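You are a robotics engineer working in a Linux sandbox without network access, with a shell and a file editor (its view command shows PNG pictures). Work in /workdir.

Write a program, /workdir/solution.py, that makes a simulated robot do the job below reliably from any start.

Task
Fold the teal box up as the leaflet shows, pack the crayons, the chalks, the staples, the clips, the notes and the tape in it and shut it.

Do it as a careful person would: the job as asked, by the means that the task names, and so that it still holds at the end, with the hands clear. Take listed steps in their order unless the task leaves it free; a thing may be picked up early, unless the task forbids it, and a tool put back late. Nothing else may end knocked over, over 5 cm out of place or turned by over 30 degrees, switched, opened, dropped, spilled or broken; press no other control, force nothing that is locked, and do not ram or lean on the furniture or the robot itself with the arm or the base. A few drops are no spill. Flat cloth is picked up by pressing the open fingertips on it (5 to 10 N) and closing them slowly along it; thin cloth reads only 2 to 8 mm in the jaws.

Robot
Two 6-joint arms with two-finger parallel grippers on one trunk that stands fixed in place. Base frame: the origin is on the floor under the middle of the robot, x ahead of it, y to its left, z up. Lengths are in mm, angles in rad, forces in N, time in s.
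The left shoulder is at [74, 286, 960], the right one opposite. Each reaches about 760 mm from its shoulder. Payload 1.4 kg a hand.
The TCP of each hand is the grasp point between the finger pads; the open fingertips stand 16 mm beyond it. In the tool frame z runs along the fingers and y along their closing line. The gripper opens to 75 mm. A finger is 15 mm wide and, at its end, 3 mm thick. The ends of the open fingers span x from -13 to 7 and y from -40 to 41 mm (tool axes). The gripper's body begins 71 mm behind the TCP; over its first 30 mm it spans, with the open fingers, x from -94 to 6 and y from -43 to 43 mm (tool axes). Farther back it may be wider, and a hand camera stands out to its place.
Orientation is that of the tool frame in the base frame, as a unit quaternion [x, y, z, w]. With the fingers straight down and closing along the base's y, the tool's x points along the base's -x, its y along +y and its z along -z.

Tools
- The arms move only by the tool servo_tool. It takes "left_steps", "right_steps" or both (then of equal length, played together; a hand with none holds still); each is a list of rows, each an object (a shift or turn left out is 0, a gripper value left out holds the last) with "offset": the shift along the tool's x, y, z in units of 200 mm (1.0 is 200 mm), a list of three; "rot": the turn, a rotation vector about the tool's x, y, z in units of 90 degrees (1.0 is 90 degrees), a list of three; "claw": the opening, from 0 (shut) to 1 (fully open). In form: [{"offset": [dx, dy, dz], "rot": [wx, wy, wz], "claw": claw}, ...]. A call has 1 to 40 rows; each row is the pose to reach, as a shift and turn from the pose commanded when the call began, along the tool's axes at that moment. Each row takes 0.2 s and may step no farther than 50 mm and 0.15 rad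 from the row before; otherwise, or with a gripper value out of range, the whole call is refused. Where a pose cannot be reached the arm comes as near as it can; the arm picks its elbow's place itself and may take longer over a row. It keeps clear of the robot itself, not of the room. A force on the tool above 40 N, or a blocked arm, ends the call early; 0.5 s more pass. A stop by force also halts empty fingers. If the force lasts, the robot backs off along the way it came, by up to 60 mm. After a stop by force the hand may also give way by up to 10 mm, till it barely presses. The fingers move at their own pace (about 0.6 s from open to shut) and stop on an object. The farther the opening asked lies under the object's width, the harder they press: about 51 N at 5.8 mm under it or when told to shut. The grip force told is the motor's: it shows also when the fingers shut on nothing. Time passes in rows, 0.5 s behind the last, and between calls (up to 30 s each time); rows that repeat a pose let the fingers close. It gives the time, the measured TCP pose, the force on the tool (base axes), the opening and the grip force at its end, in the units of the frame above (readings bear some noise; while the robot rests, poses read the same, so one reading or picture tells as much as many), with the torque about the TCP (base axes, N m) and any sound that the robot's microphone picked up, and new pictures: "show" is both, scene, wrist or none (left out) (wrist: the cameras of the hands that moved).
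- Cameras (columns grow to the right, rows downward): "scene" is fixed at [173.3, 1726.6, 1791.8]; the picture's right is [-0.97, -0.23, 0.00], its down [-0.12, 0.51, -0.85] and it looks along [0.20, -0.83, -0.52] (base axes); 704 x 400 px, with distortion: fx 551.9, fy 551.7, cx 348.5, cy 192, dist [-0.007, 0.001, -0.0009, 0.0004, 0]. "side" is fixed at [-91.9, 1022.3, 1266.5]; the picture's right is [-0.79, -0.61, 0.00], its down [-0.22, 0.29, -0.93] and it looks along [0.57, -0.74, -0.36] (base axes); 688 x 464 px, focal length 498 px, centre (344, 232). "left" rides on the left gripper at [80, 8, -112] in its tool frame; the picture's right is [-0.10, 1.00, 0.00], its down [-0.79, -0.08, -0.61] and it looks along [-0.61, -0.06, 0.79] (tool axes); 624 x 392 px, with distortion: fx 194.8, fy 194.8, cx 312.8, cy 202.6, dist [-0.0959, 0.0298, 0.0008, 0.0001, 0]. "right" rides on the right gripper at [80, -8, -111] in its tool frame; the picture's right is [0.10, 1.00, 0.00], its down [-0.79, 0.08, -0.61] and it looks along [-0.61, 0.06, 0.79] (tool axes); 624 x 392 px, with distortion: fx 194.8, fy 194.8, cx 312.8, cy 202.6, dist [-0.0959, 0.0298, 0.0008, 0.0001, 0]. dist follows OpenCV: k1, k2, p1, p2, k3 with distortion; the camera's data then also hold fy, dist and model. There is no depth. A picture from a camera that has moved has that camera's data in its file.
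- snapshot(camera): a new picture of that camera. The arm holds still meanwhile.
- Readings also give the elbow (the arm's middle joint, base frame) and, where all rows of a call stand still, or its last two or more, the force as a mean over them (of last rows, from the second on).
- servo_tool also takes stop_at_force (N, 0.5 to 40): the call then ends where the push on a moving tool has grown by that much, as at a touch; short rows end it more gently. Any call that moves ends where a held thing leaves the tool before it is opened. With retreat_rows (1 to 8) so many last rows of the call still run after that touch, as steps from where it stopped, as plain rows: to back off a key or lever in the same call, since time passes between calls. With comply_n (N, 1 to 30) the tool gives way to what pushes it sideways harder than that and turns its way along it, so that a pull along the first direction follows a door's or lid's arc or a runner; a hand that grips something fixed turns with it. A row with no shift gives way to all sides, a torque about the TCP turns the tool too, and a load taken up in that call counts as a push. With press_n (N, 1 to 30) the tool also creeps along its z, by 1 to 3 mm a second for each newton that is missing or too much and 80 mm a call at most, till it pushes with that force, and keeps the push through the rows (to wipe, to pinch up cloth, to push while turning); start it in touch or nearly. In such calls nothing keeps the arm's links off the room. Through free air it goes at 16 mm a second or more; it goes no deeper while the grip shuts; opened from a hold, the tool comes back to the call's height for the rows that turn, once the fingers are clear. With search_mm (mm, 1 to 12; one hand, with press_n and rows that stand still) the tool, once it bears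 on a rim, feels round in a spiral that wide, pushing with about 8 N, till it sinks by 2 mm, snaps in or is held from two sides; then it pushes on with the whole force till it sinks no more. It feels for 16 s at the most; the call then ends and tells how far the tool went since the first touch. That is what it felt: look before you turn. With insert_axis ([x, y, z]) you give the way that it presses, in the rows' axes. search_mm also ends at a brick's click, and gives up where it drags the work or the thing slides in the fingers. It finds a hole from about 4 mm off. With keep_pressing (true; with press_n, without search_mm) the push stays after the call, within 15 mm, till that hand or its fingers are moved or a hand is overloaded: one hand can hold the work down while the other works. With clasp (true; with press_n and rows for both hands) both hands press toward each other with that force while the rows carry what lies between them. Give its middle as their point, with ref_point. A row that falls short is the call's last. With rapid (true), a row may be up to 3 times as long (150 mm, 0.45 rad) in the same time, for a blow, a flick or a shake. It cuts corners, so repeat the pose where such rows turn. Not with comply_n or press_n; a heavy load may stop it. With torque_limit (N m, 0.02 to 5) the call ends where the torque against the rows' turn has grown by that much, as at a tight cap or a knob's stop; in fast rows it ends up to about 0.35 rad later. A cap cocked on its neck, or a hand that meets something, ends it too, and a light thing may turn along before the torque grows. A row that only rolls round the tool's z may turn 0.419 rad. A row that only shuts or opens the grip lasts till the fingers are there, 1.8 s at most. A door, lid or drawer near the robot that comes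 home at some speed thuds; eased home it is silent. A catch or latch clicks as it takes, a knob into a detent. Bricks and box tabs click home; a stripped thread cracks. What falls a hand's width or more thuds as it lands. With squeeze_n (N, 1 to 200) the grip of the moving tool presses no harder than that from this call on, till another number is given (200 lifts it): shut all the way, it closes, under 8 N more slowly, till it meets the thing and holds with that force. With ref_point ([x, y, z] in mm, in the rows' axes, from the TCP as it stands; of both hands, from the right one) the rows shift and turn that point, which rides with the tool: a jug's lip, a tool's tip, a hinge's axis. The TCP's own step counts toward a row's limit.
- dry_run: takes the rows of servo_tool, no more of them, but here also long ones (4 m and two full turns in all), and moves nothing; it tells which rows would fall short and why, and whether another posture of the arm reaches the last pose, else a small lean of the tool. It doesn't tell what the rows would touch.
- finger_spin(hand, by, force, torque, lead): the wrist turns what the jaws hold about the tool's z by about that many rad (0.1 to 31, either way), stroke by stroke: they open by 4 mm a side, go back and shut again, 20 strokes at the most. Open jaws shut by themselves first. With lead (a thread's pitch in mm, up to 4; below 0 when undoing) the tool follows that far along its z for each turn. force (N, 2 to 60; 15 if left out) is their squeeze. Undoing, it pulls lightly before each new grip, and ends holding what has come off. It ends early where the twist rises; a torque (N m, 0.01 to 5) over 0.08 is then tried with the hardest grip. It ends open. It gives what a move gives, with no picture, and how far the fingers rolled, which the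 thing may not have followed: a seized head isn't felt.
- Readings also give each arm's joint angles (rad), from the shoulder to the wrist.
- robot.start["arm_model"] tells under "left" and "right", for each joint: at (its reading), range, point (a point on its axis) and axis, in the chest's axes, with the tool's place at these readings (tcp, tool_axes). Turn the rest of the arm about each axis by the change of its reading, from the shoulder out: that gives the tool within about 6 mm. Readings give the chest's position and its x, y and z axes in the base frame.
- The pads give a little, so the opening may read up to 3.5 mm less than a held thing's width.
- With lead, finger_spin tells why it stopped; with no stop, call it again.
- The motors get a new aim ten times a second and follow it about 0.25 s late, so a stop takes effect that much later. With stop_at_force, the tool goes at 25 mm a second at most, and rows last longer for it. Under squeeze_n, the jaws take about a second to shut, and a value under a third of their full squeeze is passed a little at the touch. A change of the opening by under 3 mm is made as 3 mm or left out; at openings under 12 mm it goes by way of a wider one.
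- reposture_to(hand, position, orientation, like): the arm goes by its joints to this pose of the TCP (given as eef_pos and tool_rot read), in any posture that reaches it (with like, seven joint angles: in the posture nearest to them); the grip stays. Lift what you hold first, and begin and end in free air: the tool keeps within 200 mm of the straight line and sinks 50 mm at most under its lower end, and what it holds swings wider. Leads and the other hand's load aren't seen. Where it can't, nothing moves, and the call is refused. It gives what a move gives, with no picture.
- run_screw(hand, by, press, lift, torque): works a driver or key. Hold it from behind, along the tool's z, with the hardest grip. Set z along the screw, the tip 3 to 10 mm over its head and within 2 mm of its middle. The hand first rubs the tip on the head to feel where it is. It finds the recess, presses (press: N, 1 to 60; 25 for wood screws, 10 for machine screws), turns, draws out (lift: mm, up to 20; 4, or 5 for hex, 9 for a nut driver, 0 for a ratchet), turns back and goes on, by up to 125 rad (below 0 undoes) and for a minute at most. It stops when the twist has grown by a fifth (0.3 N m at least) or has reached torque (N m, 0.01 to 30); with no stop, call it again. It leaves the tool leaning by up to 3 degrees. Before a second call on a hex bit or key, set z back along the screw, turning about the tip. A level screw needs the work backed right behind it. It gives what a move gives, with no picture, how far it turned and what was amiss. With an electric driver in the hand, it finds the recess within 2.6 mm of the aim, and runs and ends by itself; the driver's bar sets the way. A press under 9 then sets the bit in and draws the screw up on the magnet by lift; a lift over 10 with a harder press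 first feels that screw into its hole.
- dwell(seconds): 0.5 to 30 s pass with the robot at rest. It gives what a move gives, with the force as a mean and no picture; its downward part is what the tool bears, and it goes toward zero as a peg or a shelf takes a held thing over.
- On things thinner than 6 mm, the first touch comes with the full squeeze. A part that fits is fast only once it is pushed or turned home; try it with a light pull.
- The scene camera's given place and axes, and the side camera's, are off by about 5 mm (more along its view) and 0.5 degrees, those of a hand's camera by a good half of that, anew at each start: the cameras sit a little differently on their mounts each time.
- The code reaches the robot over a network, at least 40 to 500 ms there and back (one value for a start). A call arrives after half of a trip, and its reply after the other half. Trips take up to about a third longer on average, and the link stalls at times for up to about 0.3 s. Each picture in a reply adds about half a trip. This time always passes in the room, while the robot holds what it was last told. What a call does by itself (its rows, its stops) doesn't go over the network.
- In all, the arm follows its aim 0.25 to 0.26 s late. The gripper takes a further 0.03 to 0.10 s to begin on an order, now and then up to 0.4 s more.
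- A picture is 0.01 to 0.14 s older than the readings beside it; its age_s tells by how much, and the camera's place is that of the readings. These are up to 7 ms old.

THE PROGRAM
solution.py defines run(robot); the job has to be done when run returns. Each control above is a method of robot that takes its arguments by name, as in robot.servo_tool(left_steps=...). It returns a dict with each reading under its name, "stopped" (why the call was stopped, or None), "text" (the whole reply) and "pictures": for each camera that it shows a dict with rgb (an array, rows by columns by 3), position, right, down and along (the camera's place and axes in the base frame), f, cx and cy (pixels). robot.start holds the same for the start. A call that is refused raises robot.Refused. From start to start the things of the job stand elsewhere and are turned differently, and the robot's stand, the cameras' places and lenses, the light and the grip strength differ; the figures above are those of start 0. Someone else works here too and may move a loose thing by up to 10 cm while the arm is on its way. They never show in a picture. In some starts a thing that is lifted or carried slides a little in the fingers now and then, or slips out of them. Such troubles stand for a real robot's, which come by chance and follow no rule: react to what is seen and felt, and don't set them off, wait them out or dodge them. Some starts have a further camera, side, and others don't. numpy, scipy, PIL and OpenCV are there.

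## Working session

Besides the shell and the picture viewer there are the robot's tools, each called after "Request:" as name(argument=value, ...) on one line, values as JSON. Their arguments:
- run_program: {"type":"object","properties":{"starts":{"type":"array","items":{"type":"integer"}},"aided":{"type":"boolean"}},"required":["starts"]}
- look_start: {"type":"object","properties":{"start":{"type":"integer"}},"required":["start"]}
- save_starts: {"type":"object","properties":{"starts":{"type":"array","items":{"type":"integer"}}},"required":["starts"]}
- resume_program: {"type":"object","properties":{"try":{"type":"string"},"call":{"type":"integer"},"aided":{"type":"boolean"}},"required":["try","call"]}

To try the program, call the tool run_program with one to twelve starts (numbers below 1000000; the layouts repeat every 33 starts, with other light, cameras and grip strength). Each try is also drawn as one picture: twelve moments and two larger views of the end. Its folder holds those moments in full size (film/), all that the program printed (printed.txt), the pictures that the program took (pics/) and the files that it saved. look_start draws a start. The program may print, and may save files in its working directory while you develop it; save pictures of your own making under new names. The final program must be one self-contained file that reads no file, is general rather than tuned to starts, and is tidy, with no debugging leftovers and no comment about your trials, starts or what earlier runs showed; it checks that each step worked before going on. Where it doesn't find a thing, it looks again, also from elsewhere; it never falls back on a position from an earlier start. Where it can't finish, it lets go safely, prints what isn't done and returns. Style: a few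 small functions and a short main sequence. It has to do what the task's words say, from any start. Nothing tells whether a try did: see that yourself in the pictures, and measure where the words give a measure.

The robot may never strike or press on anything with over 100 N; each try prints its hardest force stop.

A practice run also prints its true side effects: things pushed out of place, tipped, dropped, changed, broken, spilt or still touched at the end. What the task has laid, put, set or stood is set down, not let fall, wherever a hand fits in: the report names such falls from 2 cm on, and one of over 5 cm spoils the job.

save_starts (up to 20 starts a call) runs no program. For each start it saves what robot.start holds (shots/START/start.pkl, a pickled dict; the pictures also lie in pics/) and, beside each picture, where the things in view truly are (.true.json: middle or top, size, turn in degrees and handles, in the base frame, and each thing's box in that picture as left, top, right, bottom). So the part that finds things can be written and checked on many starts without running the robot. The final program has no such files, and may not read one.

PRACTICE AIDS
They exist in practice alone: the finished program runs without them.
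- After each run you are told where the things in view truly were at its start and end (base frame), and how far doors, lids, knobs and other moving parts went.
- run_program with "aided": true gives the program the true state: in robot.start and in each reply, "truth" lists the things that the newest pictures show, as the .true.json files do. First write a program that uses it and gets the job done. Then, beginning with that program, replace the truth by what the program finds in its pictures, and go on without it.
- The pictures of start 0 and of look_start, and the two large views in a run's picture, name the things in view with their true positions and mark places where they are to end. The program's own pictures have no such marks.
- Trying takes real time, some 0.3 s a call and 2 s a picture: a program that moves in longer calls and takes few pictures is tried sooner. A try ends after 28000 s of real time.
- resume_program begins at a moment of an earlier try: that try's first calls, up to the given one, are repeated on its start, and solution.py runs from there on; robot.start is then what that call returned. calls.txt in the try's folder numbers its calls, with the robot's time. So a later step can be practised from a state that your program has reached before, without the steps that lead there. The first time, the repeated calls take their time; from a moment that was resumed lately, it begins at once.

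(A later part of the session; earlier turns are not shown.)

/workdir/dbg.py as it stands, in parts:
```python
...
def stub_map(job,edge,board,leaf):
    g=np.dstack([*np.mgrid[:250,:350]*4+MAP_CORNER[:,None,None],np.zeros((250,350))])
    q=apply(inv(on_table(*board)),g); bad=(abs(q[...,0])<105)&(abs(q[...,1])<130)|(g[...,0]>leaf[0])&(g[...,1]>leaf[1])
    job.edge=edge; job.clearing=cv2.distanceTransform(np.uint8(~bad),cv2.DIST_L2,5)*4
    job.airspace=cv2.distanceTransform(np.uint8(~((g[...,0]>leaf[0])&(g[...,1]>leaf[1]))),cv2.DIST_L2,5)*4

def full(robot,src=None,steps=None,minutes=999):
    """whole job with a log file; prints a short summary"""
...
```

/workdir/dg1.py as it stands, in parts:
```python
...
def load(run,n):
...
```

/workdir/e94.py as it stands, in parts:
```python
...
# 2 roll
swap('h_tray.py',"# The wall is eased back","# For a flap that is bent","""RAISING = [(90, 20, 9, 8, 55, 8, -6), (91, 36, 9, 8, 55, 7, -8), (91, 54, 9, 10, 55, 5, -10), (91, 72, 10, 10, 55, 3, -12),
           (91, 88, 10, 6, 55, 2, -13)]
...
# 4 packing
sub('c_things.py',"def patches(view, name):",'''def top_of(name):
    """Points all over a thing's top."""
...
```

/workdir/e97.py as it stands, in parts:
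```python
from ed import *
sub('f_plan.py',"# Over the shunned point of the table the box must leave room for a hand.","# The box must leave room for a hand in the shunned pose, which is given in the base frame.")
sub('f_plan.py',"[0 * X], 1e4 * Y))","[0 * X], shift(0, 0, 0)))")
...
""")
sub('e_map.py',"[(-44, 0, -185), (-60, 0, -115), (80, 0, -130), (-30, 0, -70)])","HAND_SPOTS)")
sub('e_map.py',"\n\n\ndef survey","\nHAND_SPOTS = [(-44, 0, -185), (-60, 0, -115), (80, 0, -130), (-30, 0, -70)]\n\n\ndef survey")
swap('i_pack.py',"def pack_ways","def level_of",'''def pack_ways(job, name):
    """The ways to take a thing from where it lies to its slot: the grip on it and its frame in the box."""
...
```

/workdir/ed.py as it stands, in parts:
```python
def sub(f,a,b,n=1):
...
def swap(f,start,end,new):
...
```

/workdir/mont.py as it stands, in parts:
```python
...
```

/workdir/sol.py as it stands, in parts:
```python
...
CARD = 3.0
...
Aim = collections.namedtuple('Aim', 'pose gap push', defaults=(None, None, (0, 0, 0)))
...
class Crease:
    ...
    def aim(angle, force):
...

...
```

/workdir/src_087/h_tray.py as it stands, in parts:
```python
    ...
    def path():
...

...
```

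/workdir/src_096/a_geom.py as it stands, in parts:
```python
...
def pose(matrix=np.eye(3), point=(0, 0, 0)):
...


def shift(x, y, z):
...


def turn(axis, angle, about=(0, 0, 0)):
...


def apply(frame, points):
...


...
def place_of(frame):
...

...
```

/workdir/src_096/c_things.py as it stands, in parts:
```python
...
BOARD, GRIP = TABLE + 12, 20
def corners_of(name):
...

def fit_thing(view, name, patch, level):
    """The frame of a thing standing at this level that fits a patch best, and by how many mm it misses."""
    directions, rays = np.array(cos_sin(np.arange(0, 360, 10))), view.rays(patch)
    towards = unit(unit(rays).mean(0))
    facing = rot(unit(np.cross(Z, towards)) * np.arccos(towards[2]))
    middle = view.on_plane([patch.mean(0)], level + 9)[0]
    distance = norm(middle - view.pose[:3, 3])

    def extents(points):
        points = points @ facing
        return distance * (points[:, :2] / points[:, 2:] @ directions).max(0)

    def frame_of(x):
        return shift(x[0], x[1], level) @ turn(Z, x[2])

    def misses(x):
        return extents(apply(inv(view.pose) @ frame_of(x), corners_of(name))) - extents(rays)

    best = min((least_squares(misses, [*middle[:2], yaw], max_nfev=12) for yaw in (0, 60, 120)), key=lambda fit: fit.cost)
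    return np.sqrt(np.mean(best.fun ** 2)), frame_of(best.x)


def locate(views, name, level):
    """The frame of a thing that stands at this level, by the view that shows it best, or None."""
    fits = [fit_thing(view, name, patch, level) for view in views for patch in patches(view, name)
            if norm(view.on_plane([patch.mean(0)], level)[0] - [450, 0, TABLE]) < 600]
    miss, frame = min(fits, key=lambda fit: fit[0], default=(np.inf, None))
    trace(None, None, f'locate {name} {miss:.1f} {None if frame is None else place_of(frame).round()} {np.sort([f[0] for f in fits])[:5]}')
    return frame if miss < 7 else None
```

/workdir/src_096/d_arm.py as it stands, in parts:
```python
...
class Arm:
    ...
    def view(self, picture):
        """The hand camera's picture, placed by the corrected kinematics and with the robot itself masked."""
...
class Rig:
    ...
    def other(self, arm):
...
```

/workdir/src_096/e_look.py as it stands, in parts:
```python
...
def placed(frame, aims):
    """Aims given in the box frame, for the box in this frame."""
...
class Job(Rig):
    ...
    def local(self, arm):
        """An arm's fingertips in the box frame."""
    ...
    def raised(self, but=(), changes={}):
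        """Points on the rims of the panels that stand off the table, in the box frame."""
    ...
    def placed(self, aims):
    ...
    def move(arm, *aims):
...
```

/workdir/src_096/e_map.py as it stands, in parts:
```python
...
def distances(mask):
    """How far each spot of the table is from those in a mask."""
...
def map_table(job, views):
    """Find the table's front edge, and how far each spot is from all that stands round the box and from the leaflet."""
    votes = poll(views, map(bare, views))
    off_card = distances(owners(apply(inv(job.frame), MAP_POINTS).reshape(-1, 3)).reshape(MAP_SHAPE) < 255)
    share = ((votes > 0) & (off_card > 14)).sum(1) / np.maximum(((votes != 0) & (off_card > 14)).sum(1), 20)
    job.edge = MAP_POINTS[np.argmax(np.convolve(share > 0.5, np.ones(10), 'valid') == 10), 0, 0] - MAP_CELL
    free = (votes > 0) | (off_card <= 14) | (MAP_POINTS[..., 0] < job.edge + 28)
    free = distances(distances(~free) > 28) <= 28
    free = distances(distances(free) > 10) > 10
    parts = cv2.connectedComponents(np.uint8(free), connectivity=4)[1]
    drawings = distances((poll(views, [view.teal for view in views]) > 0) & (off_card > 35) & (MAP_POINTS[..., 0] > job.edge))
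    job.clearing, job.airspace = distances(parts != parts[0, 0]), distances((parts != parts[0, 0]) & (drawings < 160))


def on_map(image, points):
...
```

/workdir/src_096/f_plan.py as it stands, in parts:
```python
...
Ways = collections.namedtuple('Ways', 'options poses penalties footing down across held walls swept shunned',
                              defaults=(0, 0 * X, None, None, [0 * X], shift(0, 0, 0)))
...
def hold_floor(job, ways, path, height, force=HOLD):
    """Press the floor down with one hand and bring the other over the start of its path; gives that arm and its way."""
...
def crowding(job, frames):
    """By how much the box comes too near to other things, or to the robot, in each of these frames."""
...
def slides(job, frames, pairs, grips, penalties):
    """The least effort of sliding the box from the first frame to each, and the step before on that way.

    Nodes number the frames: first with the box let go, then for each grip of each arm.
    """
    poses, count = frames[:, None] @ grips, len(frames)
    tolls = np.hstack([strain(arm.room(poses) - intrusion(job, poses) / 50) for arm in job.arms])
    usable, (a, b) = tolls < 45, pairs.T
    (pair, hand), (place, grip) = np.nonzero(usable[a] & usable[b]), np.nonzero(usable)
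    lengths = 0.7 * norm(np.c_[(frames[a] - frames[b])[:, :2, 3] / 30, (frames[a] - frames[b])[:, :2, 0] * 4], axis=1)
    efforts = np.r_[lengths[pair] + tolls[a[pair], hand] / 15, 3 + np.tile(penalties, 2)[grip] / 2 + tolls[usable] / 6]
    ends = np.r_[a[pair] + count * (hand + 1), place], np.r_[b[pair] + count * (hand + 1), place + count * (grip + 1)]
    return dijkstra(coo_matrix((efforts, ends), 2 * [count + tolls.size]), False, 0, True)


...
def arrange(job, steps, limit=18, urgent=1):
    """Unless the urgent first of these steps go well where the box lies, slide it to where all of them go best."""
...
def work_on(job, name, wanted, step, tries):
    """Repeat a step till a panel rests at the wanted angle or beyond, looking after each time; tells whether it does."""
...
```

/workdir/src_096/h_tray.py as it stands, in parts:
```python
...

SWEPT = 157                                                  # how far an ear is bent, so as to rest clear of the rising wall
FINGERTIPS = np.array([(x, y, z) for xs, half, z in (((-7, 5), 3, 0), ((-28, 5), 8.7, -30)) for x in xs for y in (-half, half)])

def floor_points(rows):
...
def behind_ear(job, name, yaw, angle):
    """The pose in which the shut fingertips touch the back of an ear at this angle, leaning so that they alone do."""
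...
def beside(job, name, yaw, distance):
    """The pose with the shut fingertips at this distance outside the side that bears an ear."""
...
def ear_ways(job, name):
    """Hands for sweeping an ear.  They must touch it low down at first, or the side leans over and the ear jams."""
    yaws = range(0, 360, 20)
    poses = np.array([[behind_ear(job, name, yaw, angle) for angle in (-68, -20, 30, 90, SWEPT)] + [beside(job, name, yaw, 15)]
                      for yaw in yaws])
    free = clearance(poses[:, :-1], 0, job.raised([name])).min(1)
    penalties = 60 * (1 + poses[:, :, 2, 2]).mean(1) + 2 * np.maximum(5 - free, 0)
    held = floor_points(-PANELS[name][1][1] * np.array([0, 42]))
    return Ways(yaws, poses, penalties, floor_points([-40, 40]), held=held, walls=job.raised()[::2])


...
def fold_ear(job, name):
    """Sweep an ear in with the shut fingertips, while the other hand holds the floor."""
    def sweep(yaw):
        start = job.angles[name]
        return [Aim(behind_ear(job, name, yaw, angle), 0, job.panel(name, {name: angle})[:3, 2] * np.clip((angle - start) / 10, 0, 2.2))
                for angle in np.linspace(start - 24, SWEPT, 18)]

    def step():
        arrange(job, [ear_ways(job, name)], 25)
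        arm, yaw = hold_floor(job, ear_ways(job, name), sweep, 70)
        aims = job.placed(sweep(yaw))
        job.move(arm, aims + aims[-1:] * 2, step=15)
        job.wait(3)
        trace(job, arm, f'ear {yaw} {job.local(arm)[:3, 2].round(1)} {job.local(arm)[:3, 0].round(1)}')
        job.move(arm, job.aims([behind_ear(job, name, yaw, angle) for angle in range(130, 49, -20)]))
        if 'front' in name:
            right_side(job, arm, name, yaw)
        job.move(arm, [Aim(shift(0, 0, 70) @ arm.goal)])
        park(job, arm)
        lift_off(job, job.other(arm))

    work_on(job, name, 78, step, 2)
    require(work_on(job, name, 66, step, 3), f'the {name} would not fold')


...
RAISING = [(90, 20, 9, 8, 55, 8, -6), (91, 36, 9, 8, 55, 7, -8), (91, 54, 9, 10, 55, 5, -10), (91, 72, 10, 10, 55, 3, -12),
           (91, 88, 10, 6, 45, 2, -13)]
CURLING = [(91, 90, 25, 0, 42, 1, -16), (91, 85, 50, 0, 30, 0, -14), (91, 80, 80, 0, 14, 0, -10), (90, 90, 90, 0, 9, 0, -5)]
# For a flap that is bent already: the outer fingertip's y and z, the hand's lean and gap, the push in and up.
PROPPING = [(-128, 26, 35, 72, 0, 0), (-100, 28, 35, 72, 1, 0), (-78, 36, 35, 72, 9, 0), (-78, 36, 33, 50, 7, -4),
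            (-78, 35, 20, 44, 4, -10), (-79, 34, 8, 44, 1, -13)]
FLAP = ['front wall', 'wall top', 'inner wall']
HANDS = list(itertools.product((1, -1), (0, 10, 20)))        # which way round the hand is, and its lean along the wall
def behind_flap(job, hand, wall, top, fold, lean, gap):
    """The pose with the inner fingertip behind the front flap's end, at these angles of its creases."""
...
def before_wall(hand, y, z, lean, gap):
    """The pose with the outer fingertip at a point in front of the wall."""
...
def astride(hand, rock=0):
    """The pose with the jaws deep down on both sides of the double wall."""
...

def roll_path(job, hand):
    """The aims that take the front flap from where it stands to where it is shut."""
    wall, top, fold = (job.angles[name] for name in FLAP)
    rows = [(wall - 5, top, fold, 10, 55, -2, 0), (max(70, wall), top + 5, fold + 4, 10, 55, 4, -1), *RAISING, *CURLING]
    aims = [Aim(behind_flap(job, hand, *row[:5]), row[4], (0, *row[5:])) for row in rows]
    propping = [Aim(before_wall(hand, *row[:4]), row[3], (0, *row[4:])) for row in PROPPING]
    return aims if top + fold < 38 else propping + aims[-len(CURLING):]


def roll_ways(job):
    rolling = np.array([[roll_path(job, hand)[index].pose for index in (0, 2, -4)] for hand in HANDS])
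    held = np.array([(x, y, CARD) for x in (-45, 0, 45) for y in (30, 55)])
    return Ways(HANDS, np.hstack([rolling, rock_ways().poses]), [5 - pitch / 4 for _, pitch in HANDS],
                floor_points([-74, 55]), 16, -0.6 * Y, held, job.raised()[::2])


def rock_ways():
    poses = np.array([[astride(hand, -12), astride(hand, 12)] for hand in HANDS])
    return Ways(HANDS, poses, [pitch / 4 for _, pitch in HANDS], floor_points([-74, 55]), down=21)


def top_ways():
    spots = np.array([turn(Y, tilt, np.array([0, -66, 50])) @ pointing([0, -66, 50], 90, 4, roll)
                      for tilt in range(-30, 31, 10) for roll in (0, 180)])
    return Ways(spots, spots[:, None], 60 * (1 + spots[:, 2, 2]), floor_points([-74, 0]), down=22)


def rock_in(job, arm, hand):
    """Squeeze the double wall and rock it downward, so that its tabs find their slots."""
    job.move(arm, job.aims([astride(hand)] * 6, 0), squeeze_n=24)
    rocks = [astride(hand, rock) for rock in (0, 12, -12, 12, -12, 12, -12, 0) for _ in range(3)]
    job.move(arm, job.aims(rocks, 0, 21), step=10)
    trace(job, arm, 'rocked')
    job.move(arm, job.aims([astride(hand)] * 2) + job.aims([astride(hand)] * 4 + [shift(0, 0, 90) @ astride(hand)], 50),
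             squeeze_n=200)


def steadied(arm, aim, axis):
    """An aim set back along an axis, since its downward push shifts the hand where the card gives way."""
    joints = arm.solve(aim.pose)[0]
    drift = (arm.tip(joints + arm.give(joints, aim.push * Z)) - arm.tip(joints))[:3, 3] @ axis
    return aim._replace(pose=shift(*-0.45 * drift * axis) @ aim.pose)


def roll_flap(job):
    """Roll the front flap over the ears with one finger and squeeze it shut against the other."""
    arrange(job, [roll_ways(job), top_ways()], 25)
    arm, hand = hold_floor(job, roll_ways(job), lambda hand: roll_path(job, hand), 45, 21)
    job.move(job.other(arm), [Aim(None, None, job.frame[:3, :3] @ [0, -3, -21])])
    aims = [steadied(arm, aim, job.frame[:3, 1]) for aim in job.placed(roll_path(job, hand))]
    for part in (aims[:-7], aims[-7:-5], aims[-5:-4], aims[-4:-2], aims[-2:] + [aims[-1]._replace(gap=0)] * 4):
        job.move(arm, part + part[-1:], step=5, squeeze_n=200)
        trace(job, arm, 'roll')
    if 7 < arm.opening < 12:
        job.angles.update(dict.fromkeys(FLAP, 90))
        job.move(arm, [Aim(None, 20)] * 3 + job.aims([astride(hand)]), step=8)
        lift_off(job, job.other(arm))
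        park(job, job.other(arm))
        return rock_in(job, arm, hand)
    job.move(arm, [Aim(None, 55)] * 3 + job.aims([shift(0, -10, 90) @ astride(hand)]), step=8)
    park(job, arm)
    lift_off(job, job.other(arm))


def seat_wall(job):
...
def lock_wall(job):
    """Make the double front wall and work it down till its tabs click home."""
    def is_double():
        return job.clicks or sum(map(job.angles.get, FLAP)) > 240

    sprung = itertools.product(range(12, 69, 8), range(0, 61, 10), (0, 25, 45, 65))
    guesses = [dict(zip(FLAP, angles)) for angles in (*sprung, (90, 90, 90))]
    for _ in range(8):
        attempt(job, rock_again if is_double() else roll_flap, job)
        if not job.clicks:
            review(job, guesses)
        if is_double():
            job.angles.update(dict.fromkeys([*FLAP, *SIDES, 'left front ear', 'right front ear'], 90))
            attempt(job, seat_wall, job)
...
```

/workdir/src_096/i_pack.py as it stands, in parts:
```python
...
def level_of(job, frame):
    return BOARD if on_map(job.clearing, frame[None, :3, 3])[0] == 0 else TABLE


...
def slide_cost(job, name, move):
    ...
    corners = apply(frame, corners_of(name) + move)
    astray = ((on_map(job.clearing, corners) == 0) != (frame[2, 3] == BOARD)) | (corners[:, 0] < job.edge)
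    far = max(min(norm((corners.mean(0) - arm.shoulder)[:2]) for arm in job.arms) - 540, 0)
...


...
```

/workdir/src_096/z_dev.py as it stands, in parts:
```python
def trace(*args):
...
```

```bash
cd /workdir; for s in 096_start59 093_start34 094_start33; do echo $s; awk '/#### [0-9]+ pack_all/,/#### [0-9]+ shut_lid/' runs/$s/log.txt | grep -E '####|touch|left the|nudge| set |locate' | awk '/#### [0-9]+ pack /{if(f)exit; buf=""} {buf=buf"\n"substr($0,1,110)} /left the/{f=1} END{print buf}' | head -64; done
```

```text
096_start59

#### 739 pack tape
   locate tape 4.3 [ 438. -202.   85.] [4.3]
   locate tape 4.2 [ 438. -200.  -24.] [4.2]
748 touch [ 1.6 -4.9 17.5] l [ -46.5 -461.2   32. ] F [-3.   5.7 10. ] o 66.4 fw:89 lfe:90 wt:89 iw:90 rfe:90 
   locate tape 4.0 [ 437. -198.   19.] [4.]
756 touch [ 3.5 -3.1 17.8] l [ -45.  -457.8   32.2] F [-2.8  6.2  9.4] o 66.7 fw:89 lfe:90 wt:89 iw:90 rfe:90 
   locate tape 4.1 [ 436. -194.  -27.] [4.1]
764 touch [ 3.5 -3.4 16.6] l [ -45.1 -453.9   31. ] F [-5.2  9.9 10.6] o 66.4 fw:89 lfe:90 wt:89 iw:90 rfe:90 
   locate tape 4.4 [ 435. -193.    0.] [4.4]
772 touch [ 3.5 -2.5 17. ] l [ -45.4 -451.2   31.4] F [-3.6  7.4  9.4] o 66.4 fw:89 lfe:90 wt:89 iw:90 rfe:90 
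   locate tape 3.9 [ 434. -188.  -12.] [3.9]
780 touch [ 4.8 -1.6 17.5] l [ -44.1 -445.9   31.9] F [-2.3  6.1 10.4] o 67.0 fw:89 lfe:90 wt:89 iw:90 rfe:90 
  ! 783 ['stopped in row 5 (left hand): the held thing left the tool; the commanded pose is now the measured o
#### 783 recover
   locate tape 3.8 [ 447. -202.   10.] [3.8]
   locate tape 4.4 [ 448. -200.  150.] [4.4]
797 touch [ 1.3 -5.  18.6] l [ -36.9 -463.5   33. ] F [-2.3  5.2 10.2] o 67.2 fw:89 lfe:90 wt:89 iw:90 rfe:90 
   right choose nudge 0 [  0.  -35.5   6. ] [ 0. 36.  0.] pitch 10 [-0.2  0. ]
   locate tape 0.3 [ 433. -187.    1.] [0.3]
   locate tape 0.2 [ 434. -186.   -3.] [0.2]
810 nudged r [ -51.2 -436.9   16.4] F [-2.3 -0.2  0.3] o 0.0 lf:69 llw:103 lbe:94 rlw:103 bw:28 ls:91 box 397,
   locate tape 0.2 [ 435. -163.    2.] [0.2]
   locate tape 0.3 [ 436. -165.  118.] [0.3]
   locate tape 3.8 [ 447. -178.   75.] [3.8]
   locate tape 4.5 [ 447. -176.  -31.] [4.5]
827 touch [ 0.7 -4.6 16.2] l [ -33.3 -439.1   30.5] F [-2.4  4.2 10.1] o 67.0 fw:89 lfe:90 wt:89 iw:90 rfe:90 
   locate tape 4.1 [ 444. -175.    4.] [4.1]
835 touch [ 1.4 -4.  16.7] l [ -35.1 -436.3   31.1] F [-1.2  3.6  8.9] o 67.0 fw:89 wt:89 lfe:90 iw:90 rfe:90 
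   locate tape 3.9 [ 438. -171.   67.] [3.9]
843 touch [ 1.5 -4.8 16.2] l [ -40.6 -432.2   30.6] F [-1.9  6.6 10.3] o 67.0 fw:89 lfe:90 wt:89 iw:90 rfe:90 
   locate tape 3.9 [ 436. -170.  127.] [3.9]
851 touch [ 1.2 -4.9 16.1] l [ -43.  -431.5   30.5] F [-3.5  7.5 10. ] o 66.4 fw:89 lfe:90 wt:89 iw:90 rfe:90 
   locate tape 4.0 [ 431. -168.   65.] [4.]
859 touch [ 1.8 -3.5 15.9] l [ -46.2 -426.9   30.2] F [-0.7  6.4 10.6] o 66.4 fw:89 lfe:90 wt:89 iw:90 rfe:90 
868 set [-0.9  1.1  3.6] l [59.1  6.  30.4] F [-0.4  1.4  7.3] o 36.7 rs:90 rbe:96 rfe:90 bw:28 iw:90 wt:89 fw
#### 872 shut_lid
093_start34

#### 863 pack clips
   locate clips 0.4 [497.  12.  98.] [0.4]
869 touch [-1.8  1.6  3.6] l [ 192.8 -137.2   17.8] F [-0.2 -0.1  8.9] o 61.2 rfe:90 rs:89 fw:89 wt:84 iw:94 r
  ! 872 ['stopped in row 4 (left hand): the held thing left the tool; the commanded pose is now the measured o
#### 872 recover
094_start33

#### 1066 pack staples
   locate staples 1.4 [ 411. -294.   58.] [1.4]
1072 touch [-3.  -1.2 -3.2] r [ 150.4 -323.4   14.1] F [-0.5 -0.6  6.1] o 57.9 rfe:90 fw:89 wt:84 iw:95 lf:72 
  ! 1075 ['stopped in row 5 (right hand): the held thing left the tool; the commanded pose is now the measured
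#### 1075 recover
   locate staples 1.4 [ 410. -293.   57.] [1.4]
1086 touch [-3.3  0.1 -3.3] r [ 148.6 -321.3   13.9] F [-3.1 -1.   5.6] o 57.9 rfe:90 fw:89 wt:84 iw:95 lf:72 
1095 set [-2.   0.4  0.8] r [-2.  10.4 24.3] F [2.4 3.2 6.6] o 33.6 iw:95 wt:84 fw:89 bw:21 lbe:81 ls:89 rbe:8
```

```bash
cd /workdir; python3 - <<'E'
import glob,re
calls=[l.split() for l in open('runs/096_start59/calls.txt')]
snaps=[int(c[0]) for c in calls if c[-1]=='snapshot']
pics=sorted(glob.glob('runs/096_start59/pics/*.png'),key=lambda f:int(re.search(r'(\d+)_\w+.png',f)[1]))[-len(snaps):]
for n,p in zip(snaps,pics):
    if 739<n<757 or 798<n<828: print(n,p)
E
```

```text
742 runs/096_start59/pics/803_left.png
745 runs/096_start59/pics/806_left.png
748 runs/096_start59/pics/809_left.png
753 runs/096_start59/pics/814_left.png
756 runs/096_start59/pics/817_left.png
803 runs/096_start59/pics/865_right.png
806 runs/096_start59/pics/868_right.png
810 runs/096_start59/pics/872_right.png
814 runs/096_start59/pics/876_right.png
817 runs/096_start59/pics/879_right.png
821 runs/096_start59/pics/883_left.png
824 runs/096_start59/pics/886_left.png
827 runs/096_start59/pics/890_left.png
```

```bash
cd /workdir; python3 mont.py 096_start59 'pics/806_*,pics/809_*,pics/868_*,pics/886_*' 2 1.3; python3 - <<'E'
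import pickle,sys
sys.path.insert(0,'.')
from dbg import *
job,n,T=pickle.load(open('runs/096_start59/st_739.pkl','rb')); print(T['tape'], place_of(job.things['tape']), job.things['tape'][2,3], job.left.offsets*57, job.right.offsets*57)
E
```

```text
/workdir/runs/096_start59 4
{'name': 'tape', 'centre': [432.0, -177.0, 761.0], 'size': [44.0, 42.0, 18.0], 'yaw': -7.0, 'tilt': 0, 'foot_top_z': [752.0, 770.0]} [ 420.4 -197.3   -3.9] 752.0 [ 0.9 -2.4  2.  -1.7  1.1 -1.4] [ 0.2  2.3 -2.5  4.1  4.1 -1.7]
```

View /workdir/v/a.png

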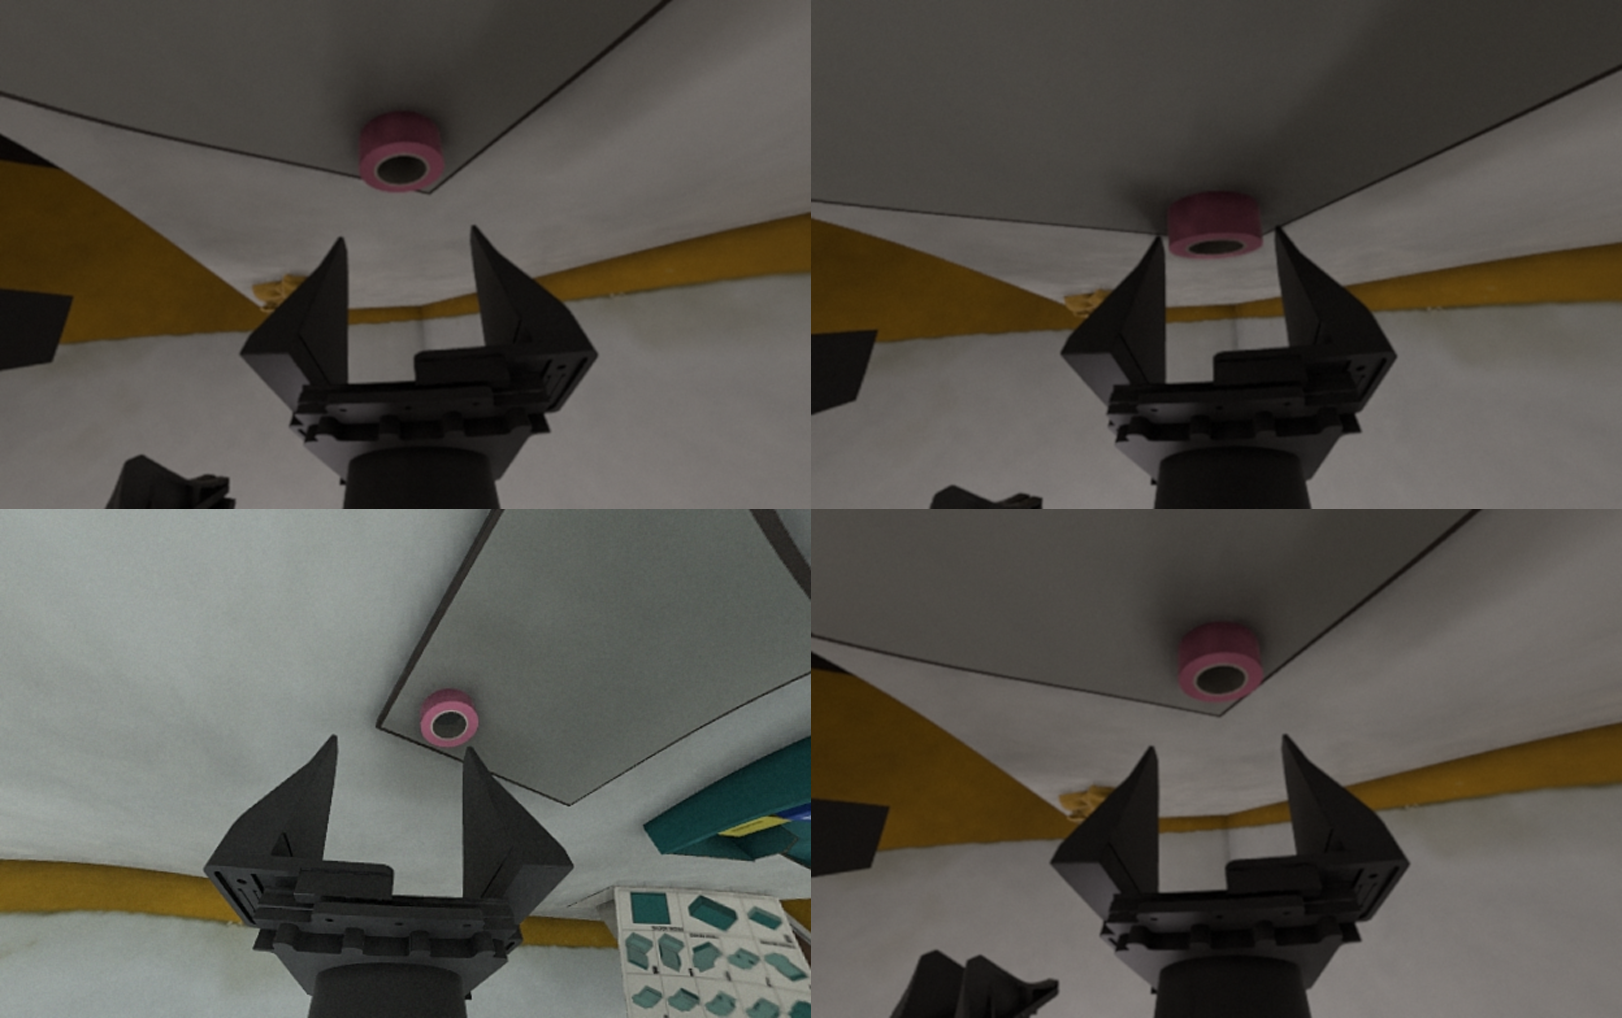

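```bash
cd /workdir; export OMP_NUM_THREADS=1 OPENBLAS_NUM_THREADS=1; cat ed.py; cat > e98.py <<'E'
from ed import *
# signed map
sub('e_map.py',"""    job.clearing, job.airspace = distances(parts != parts[0, 0]), distances((parts != parts[0, 0]) & (drawings < 160))""",
"""    taken = parts != parts[0, 0]
    job.clearing, job.airspace = distances(taken) - distances(~taken), distances(taken & (drawings < 160))""")
sub('f_plan.py',"""    efforts = np.r_[lengths[pair] + tolls""","""    lengths += crowding(job, frames)[pairs].sum(1) / 6
    efforts = np.r_[lengths[pair] + tolls""")
sub('i_pack.py',"frame[None, :3, 3])[0] == 0 else","frame[None, :3, 3])[0] < 0 else")
sub('i_pack.py',"((on_map(job.clearing, corners) == 0) != (frame[2, 3] == BOARD))","((on_map(job.clearing, corners) < 0) != (level_of(job, frame) == BOARD))")
# level from the apparent size
swap('c_things.py','def fit_thing','    directions, rays','''def fit_thing(view, name, patch, level):
    """The frame of a thing that fits a patch best, and by how many mm it misses.  From near, its size corrects the level."""
''')
sub('c_things.py',"return shift(x[0], x[1], level) @ turn(Z, x[2])","return shift(*x[:3]) @ turn(Z, x[3])")
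sub('c_things.py',"        return extents(apply(inv(view.pose) @ frame_of(x), corners_of(name))) - extents(rays)",
"""        rise = (x[2] - level) * (distance / 300) ** 2 * np.hypot(1, (x[2] - level) / 20)
        return np.r_[extents(apply(inv(view.pose) @ frame_of(x), corners_of(name))) - extents(rays), rise]""")
sub('c_things.py',"[*middle[:2], yaw]","[*middle[:2], level, yaw]")
sub('c_things.py',"{place_of(frame).round()} {np.sort","{place_of(frame).round()} {np.sort",0) if 0 else None
sub('c_things.py',"else place_of(frame).round()}","else (place_of(frame).round(), round(frame[2, 3] - level))}")
# ears
sub('h_tray.py',"SWEPT = 157                                                  # how far an ear is bent, so as to rest clear of the rising wall\n",
"""# How far an ear is bent, and where it should rest: clear of the rising wall and, in front, beyond the slot in the floor.
SWEPT = {'front': (164, 96), 'back': (157, 78)}
""")
sub('h_tray.py',"""    poses = np.array([[behind_ear(job, name, yaw, angle) for angle in (-68, -20, 30, 90, SWEPT)] + [beside(job, name, yaw, 15)]
                      for yaw in yaws])""","""    angles = (-68, -20, 30, 90, SWEPT[name.split()[1]][0])
    poses = np.array([[behind_ear(job, name, yaw, angle) for angle in angles] + [beside(job, name, yaw, 15)] for yaw in yaws])""")
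sub('h_tray.py',"np.linspace(start - 24, SWEPT, 18)","np.linspace(start - 24, most, 18)")
sub('h_tray.py',"    work_on(job, name, 78, step, 2)\n","    most, wanted = SWEPT[name.split()[1]]\n    work_on(job, name, wanted, step, 2)\n")
# roll
swap('h_tray.py','# For a flap that is bent already','FLAP = [','''# A flap that was bent before lets the wall lag behind: it is laid on the ears, and the outer finger catches the wall.
LAYING = [(70, 70, 12, 25, 56, 3, -4), (72, 92, 12, 27, 56, 2, -6)]
# These give the outer fingertip's y and z instead of the angles.  The last two are for a flap that is hooked already.
CATCHING = [(-86, 29, 27, 44, 4, -5), (-77, 30, 27, 44, 10, -6), (-77, 34, 14, 44, 6, -12)]
PROPPING = [(-128, 26, 35, 72, 0, 0), (-100, 28, 35, 72, 1, 0), (-78, 36, 35, 72, 9, 0), (-78, 36, 35, 44, 9, 0),
            (-78, 32, 24, 40, 9, -4)]
TUCKING = [(-77, 28, 14, 35, 8, -7), (-77, 26, 5, 27, 7, -8), (-77, 24, 0, 18, 6, -8), (-77, 22, 0, 9, 3, -6)]
''')
swap('h_tray.py','def roll_path','def rock_ways','''def roll_path(job, hand):
    """The aims that take the front flap from where it stands to where it lies level, and those that shut it."""
    def behind(*rows):
        return [Aim(behind_flap(job, hand, *row[:5]), row[4], (0, *row[5:])) for row in rows]

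    def before(*rows):
        return [Aim(before_wall(hand, *row[:4]), row[3], (0, *row[4:])) for row in rows]

    wall, top, fold = (job.angles[name] for name in FLAP)
    if top + fold > 72:
        return before(*PROPPING), before(*TUCKING)
    if top + fold > 25:
        start = (wall - 8, top, fold, 25, 56, -2, 0), (wall + 12, top + 8, fold, 25, 56, 3, -1)
        return behind(*start, *LAYING) + before(*CATCHING), behind(*CURLING)
    start = (wall - 5, top, fold, 10, 55, -2, 0), (max(70, wall), top + 5, fold + 4, 10, 55, 4, -1)
    return behind(*start, *RAISING), behind(*CURLING)


def roll_ways(job):
    paths = [roll_path(job, hand) for hand in HANDS]
    rolling = np.array([[aim.pose for aim in (raising[0], raising[2], raising[-2], curling[0])] for raising, curling in paths])
    held = np.array([(x, y, CARD) for x in (-45, 0, 45) for y in (30, 55)])
    return Ways(HANDS, np.hstack([rolling, rock_ways().poses]), [5 - pitch / 4 for _, pitch in HANDS],
                floor_points([-74, 55]), 16, -0.6 * Y, held, job.raised()[::2])


''')
swap('h_tray.py','def rock_in','def steadied','''def rock_in(job, arm, hand):
    """Squeeze the double wall and rock it downward, so that its tabs find their slots."""
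    rocks = [astride(hand, rock) for rock in (0, 12, -12, 12, -12, 12, -12, 0) for _ in range(3)]
    for squeeze, down in ((24, 21), (36, 25), (48, 25)):
        job.move(arm, job.aims([astride(hand)] * 6, 0), squeeze_n=squeeze)
        job.move(arm, job.aims(rocks, 0, down), step=10)
        trace(job, arm, 'rocked')
        job.move(arm, job.aims([astride(hand)] * 2) + job.aims([astride(hand)] * 3, 16))
        if job.clicks:
            break
    job.move(arm, job.aims([astride(hand)] * 3 + [shift(0, 0, 90) @ astride(hand)], 50), squeeze_n=200)


''')
swap('h_tray.py','def roll_flap','    if 7 < arm.opening','''def roll_flap(job):
    """Roll the front flap over the ears with one finger and squeeze it shut against the other."""
    def follow(aims):
        aims = [steadied(arm, aim, job.frame[:3, 1]) for aim in job.placed(aims)]
        job.move(arm, aims + aims[-1:], step=5, squeeze_n=200)
        trace(job, arm, 'roll')

    arrange(job, [roll_ways(job), top_ways()], 25)
    arm, hand = hold_floor(job, roll_ways(job), lambda hand: roll_path(job, hand)[0], 45, 21)
    job.move(job.other(arm), [Aim(None, None, job.frame[:3, :3] @ [0, -3, -21])])
    raising, (tilting, *curling) = roll_path(job, hand)
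    follow(raising[:-2])
    follow(raising[-2:])
    for extra in (0, 3, 6):
        follow([tilting._replace(push=tilting.push - extra * Z)])
        if job.local(arm)[2, 3] < tilting.pose[2, 3] + 1:
            break
    follow(curling[:1])
    follow(curling[1:] + [curling[-1]._replace(gap=0)] * 8)
''')
sub('h_tray.py',"sprung = itertools.product(range(12, 69, 8), range(0, 61, 10), (0, 25, 45, 65))","sprung = itertools.product((32, 44, 52), range(0, 61, 10), range(0, 73, 12))")
E
PYTHONPATH=. python3 e98.py && python3 mk.py && cat mockall.py t_pack.py | head -80
```

```text
def sub(f,a,b,n=1):
    f='/workdir/src/'+f; s=open(f).read(); assert s.count(a)>=1,(f,a); assert n==0 or s.count(a)==1,('many',a); open(f,'w').write(s.replace(a,b))
def swap(f,start,end,new):
    f='/workdir/src/'+f; s=open(f).read(); a=s.index(start); b=s.index(end,a+1) if end else len(s); open(f,'w').write(s[:a]+new+s[b:])
"""planner check on layouts with the kinematic mock"""
from mock import *
import mock,io,contextlib,os
fast()
def prep(n):
    m=Mock(n); job=begin(m); job.frame=m.B; T=dv.truth(n)
    job.things={k:shift(*T[k]['centre'][:2],BOARD)@turn(Z,T[k]['yaw']) for k in THINGS if k in T}
    job.board=np.mean([f[:3,3] for f in job.things.values()],0); o=T.get('order board') or {'centre':np.mean([T[k]['centre'] for k in THINGS if k in T],0),'yaw':T['crayons']['yaw']}; v=View(m.start['pictures']['scene'])
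    try: e=EDGES[n]
    except: map_table(job,[v]); e=job.edge
    stub_map(job,e,(*o['centre'][:2],o['yaw']),(e+345,380))
    return m,job
EDGES={4:188,9:340,14:145,28:285,30:330,29:288,3:305,1:250}
if __name__=='__main__':
  os.makedirs('/tmp/m',exist_ok=True); os.chdir('/tmp/m')
  for n in map(int,sys.argv[1:]):
    m,job=prep(n); T0=time.process_time(); out=[f'{n} e{job.edge:.0f} {place_of(job.frame).round()}']
    def tr(j,a,tag,*k):
        if tag.startswith('choose hold'): 
            w=tag.split(); out.append(f'{a.name[0].upper()}{w[-2]}({w[-1]})')
        elif tag.startswith("choose nudge"): out.append("N"+a.name[0]+tag[12:].replace(" ","_").replace("__","_"))
        elif tag.startswith('choose way'): pass
        elif tag.startswith('choose'): out.append(a.name[0]+tag.split()[1])
        elif tag.startswith('arrange'): out.append('>'+','.join(tag.split('[')[1].replace(']','').replace('.','').split())+'='+','.join(tag.split('[')[2].split(']')[0].replace('.','').split())+'x'*tag.split('hops')[1].count('),')+f'@{time.process_time()-T0:.0f}')
    sol.trace=tr; sol.is_shut=lambda *a:True
    rk=sol.rock_in
    def rock(j,*a): j.clicks=2; rk(j,*a); j.robot.rb.width=2.5
    sol.rock_in=rock
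    for st in (fold_sides,fold_front,lock_wall,fold_back,pack_all,shut_lid):
        pickle.dump(job,open(f'/tmp/m/job_{n}_{st.__name__}.pkl','wb')); out.append('|'); m.width=8.7 if st is lock_wall else 2.5; t0=time.process_time()
        try: st(job)
        except Exception as e:
            import traceback; out.append(traceback.format_exc()[-600:]); break
    sol.rock_in=rk
    print(*out,'rows',m.rows,flush=True)
from mockall import *
os.makedirs('/tmp/m',exist_ok=True); os.chdir('/tmp/m')
for n in map(int,sys.argv[1:]):
    m=Mock(n); job=pickle.load(open(f'/tmp/m/job_{n}_pack_all.pkl','rb')); job.robot=Proxy(m); m.sync(job); out=[]; [a.__dict__.setdefault("margin",40) for a in job.arms]
    sol.trace=lambda j,a,t,*k: out.append(a.name[0]+' '+t[:90]) if t.startswith(('choose','arrange')) else None
    pack_all(job); shut_lid(job); print(n,*out,sep='\n   ')
```

```bash
cd /workdir; export OMP_NUM_THREADS=1 OPENBLAS_NUM_THREADS=1; python3 - <<'E'
s=open('dbg.py').read()
s=s.replace("job.clearing=cv2.distanceTransform(np.uint8(~bad),cv2.DIST_L2,5)*4","job.clearing=distances(bad)-distances(~bad)")
open('dbg.py','w').write(s)
E
time python3 mockall.py 9; cat > solution.py <<'E'
import os; os.environ["OMP_NUM_THREADS"]=os.environ["OPENBLAS_NUM_THREADS"]="1"
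import sys; sys.path.insert(0,'/workdir')
from dbg import *
import dbg
def run(robot):
    k=[(2,3,4)[int(abs(robot.start['right_eef_pos'][0])*10+.5)%3]]; print('abort at',k[0])
    def tr(job,arm,tag,*a):
        dbg.trace(job,arm,tag,*a)
        if tag=='roll':
            k[0]-=1
            if k[0]==0: raise Stopped
    sol.trace=tr
    full(robot,None,['get_bearings','fold_sides','fold_front','lock_wall'])
E
```

```text
9 e340 [516. 316.  43.] | l34 l34 >491,256,73=0x@3 l0 l4 l4 l4 | >391,286,-92=47xxx@8 L47(43) >391,286,-92=47@13 L47(43) >441,226,133=11x@17 L10(6) L10(6) >416,286,178=6,20x@26 l6 | L10(7) l0 | >391,196,-92=16x@36 L9(6) >441,76,43=30xxx@46 L28(15) >616,226,88=0,0,302x@53 l0 l0 l0 l0 l0 l0 >516,196,13=0x@62 l0 l0 >491,226,-17=34x@72 l34 | >416,106,13=16,18,11,4x@79 r18 r11 l6 Nr_120_[-51.5__0.__6._]_[76._0._0.]_pitch_55_[-0.__0.8] r12 Nr_127_[-45.__0.__6.]_[76._0._0.]_pitch_55_[-0._-0.8] r20 Nl_154_[-39.__0.__6.]_[76._0._0.]_pitch_55_[-0.__0.8] >416,166,-17=34,18x@93 r34 | L18(16) rows 5028
real	1m37.389s
user	1m28.632s
sys	0m8.668s
```

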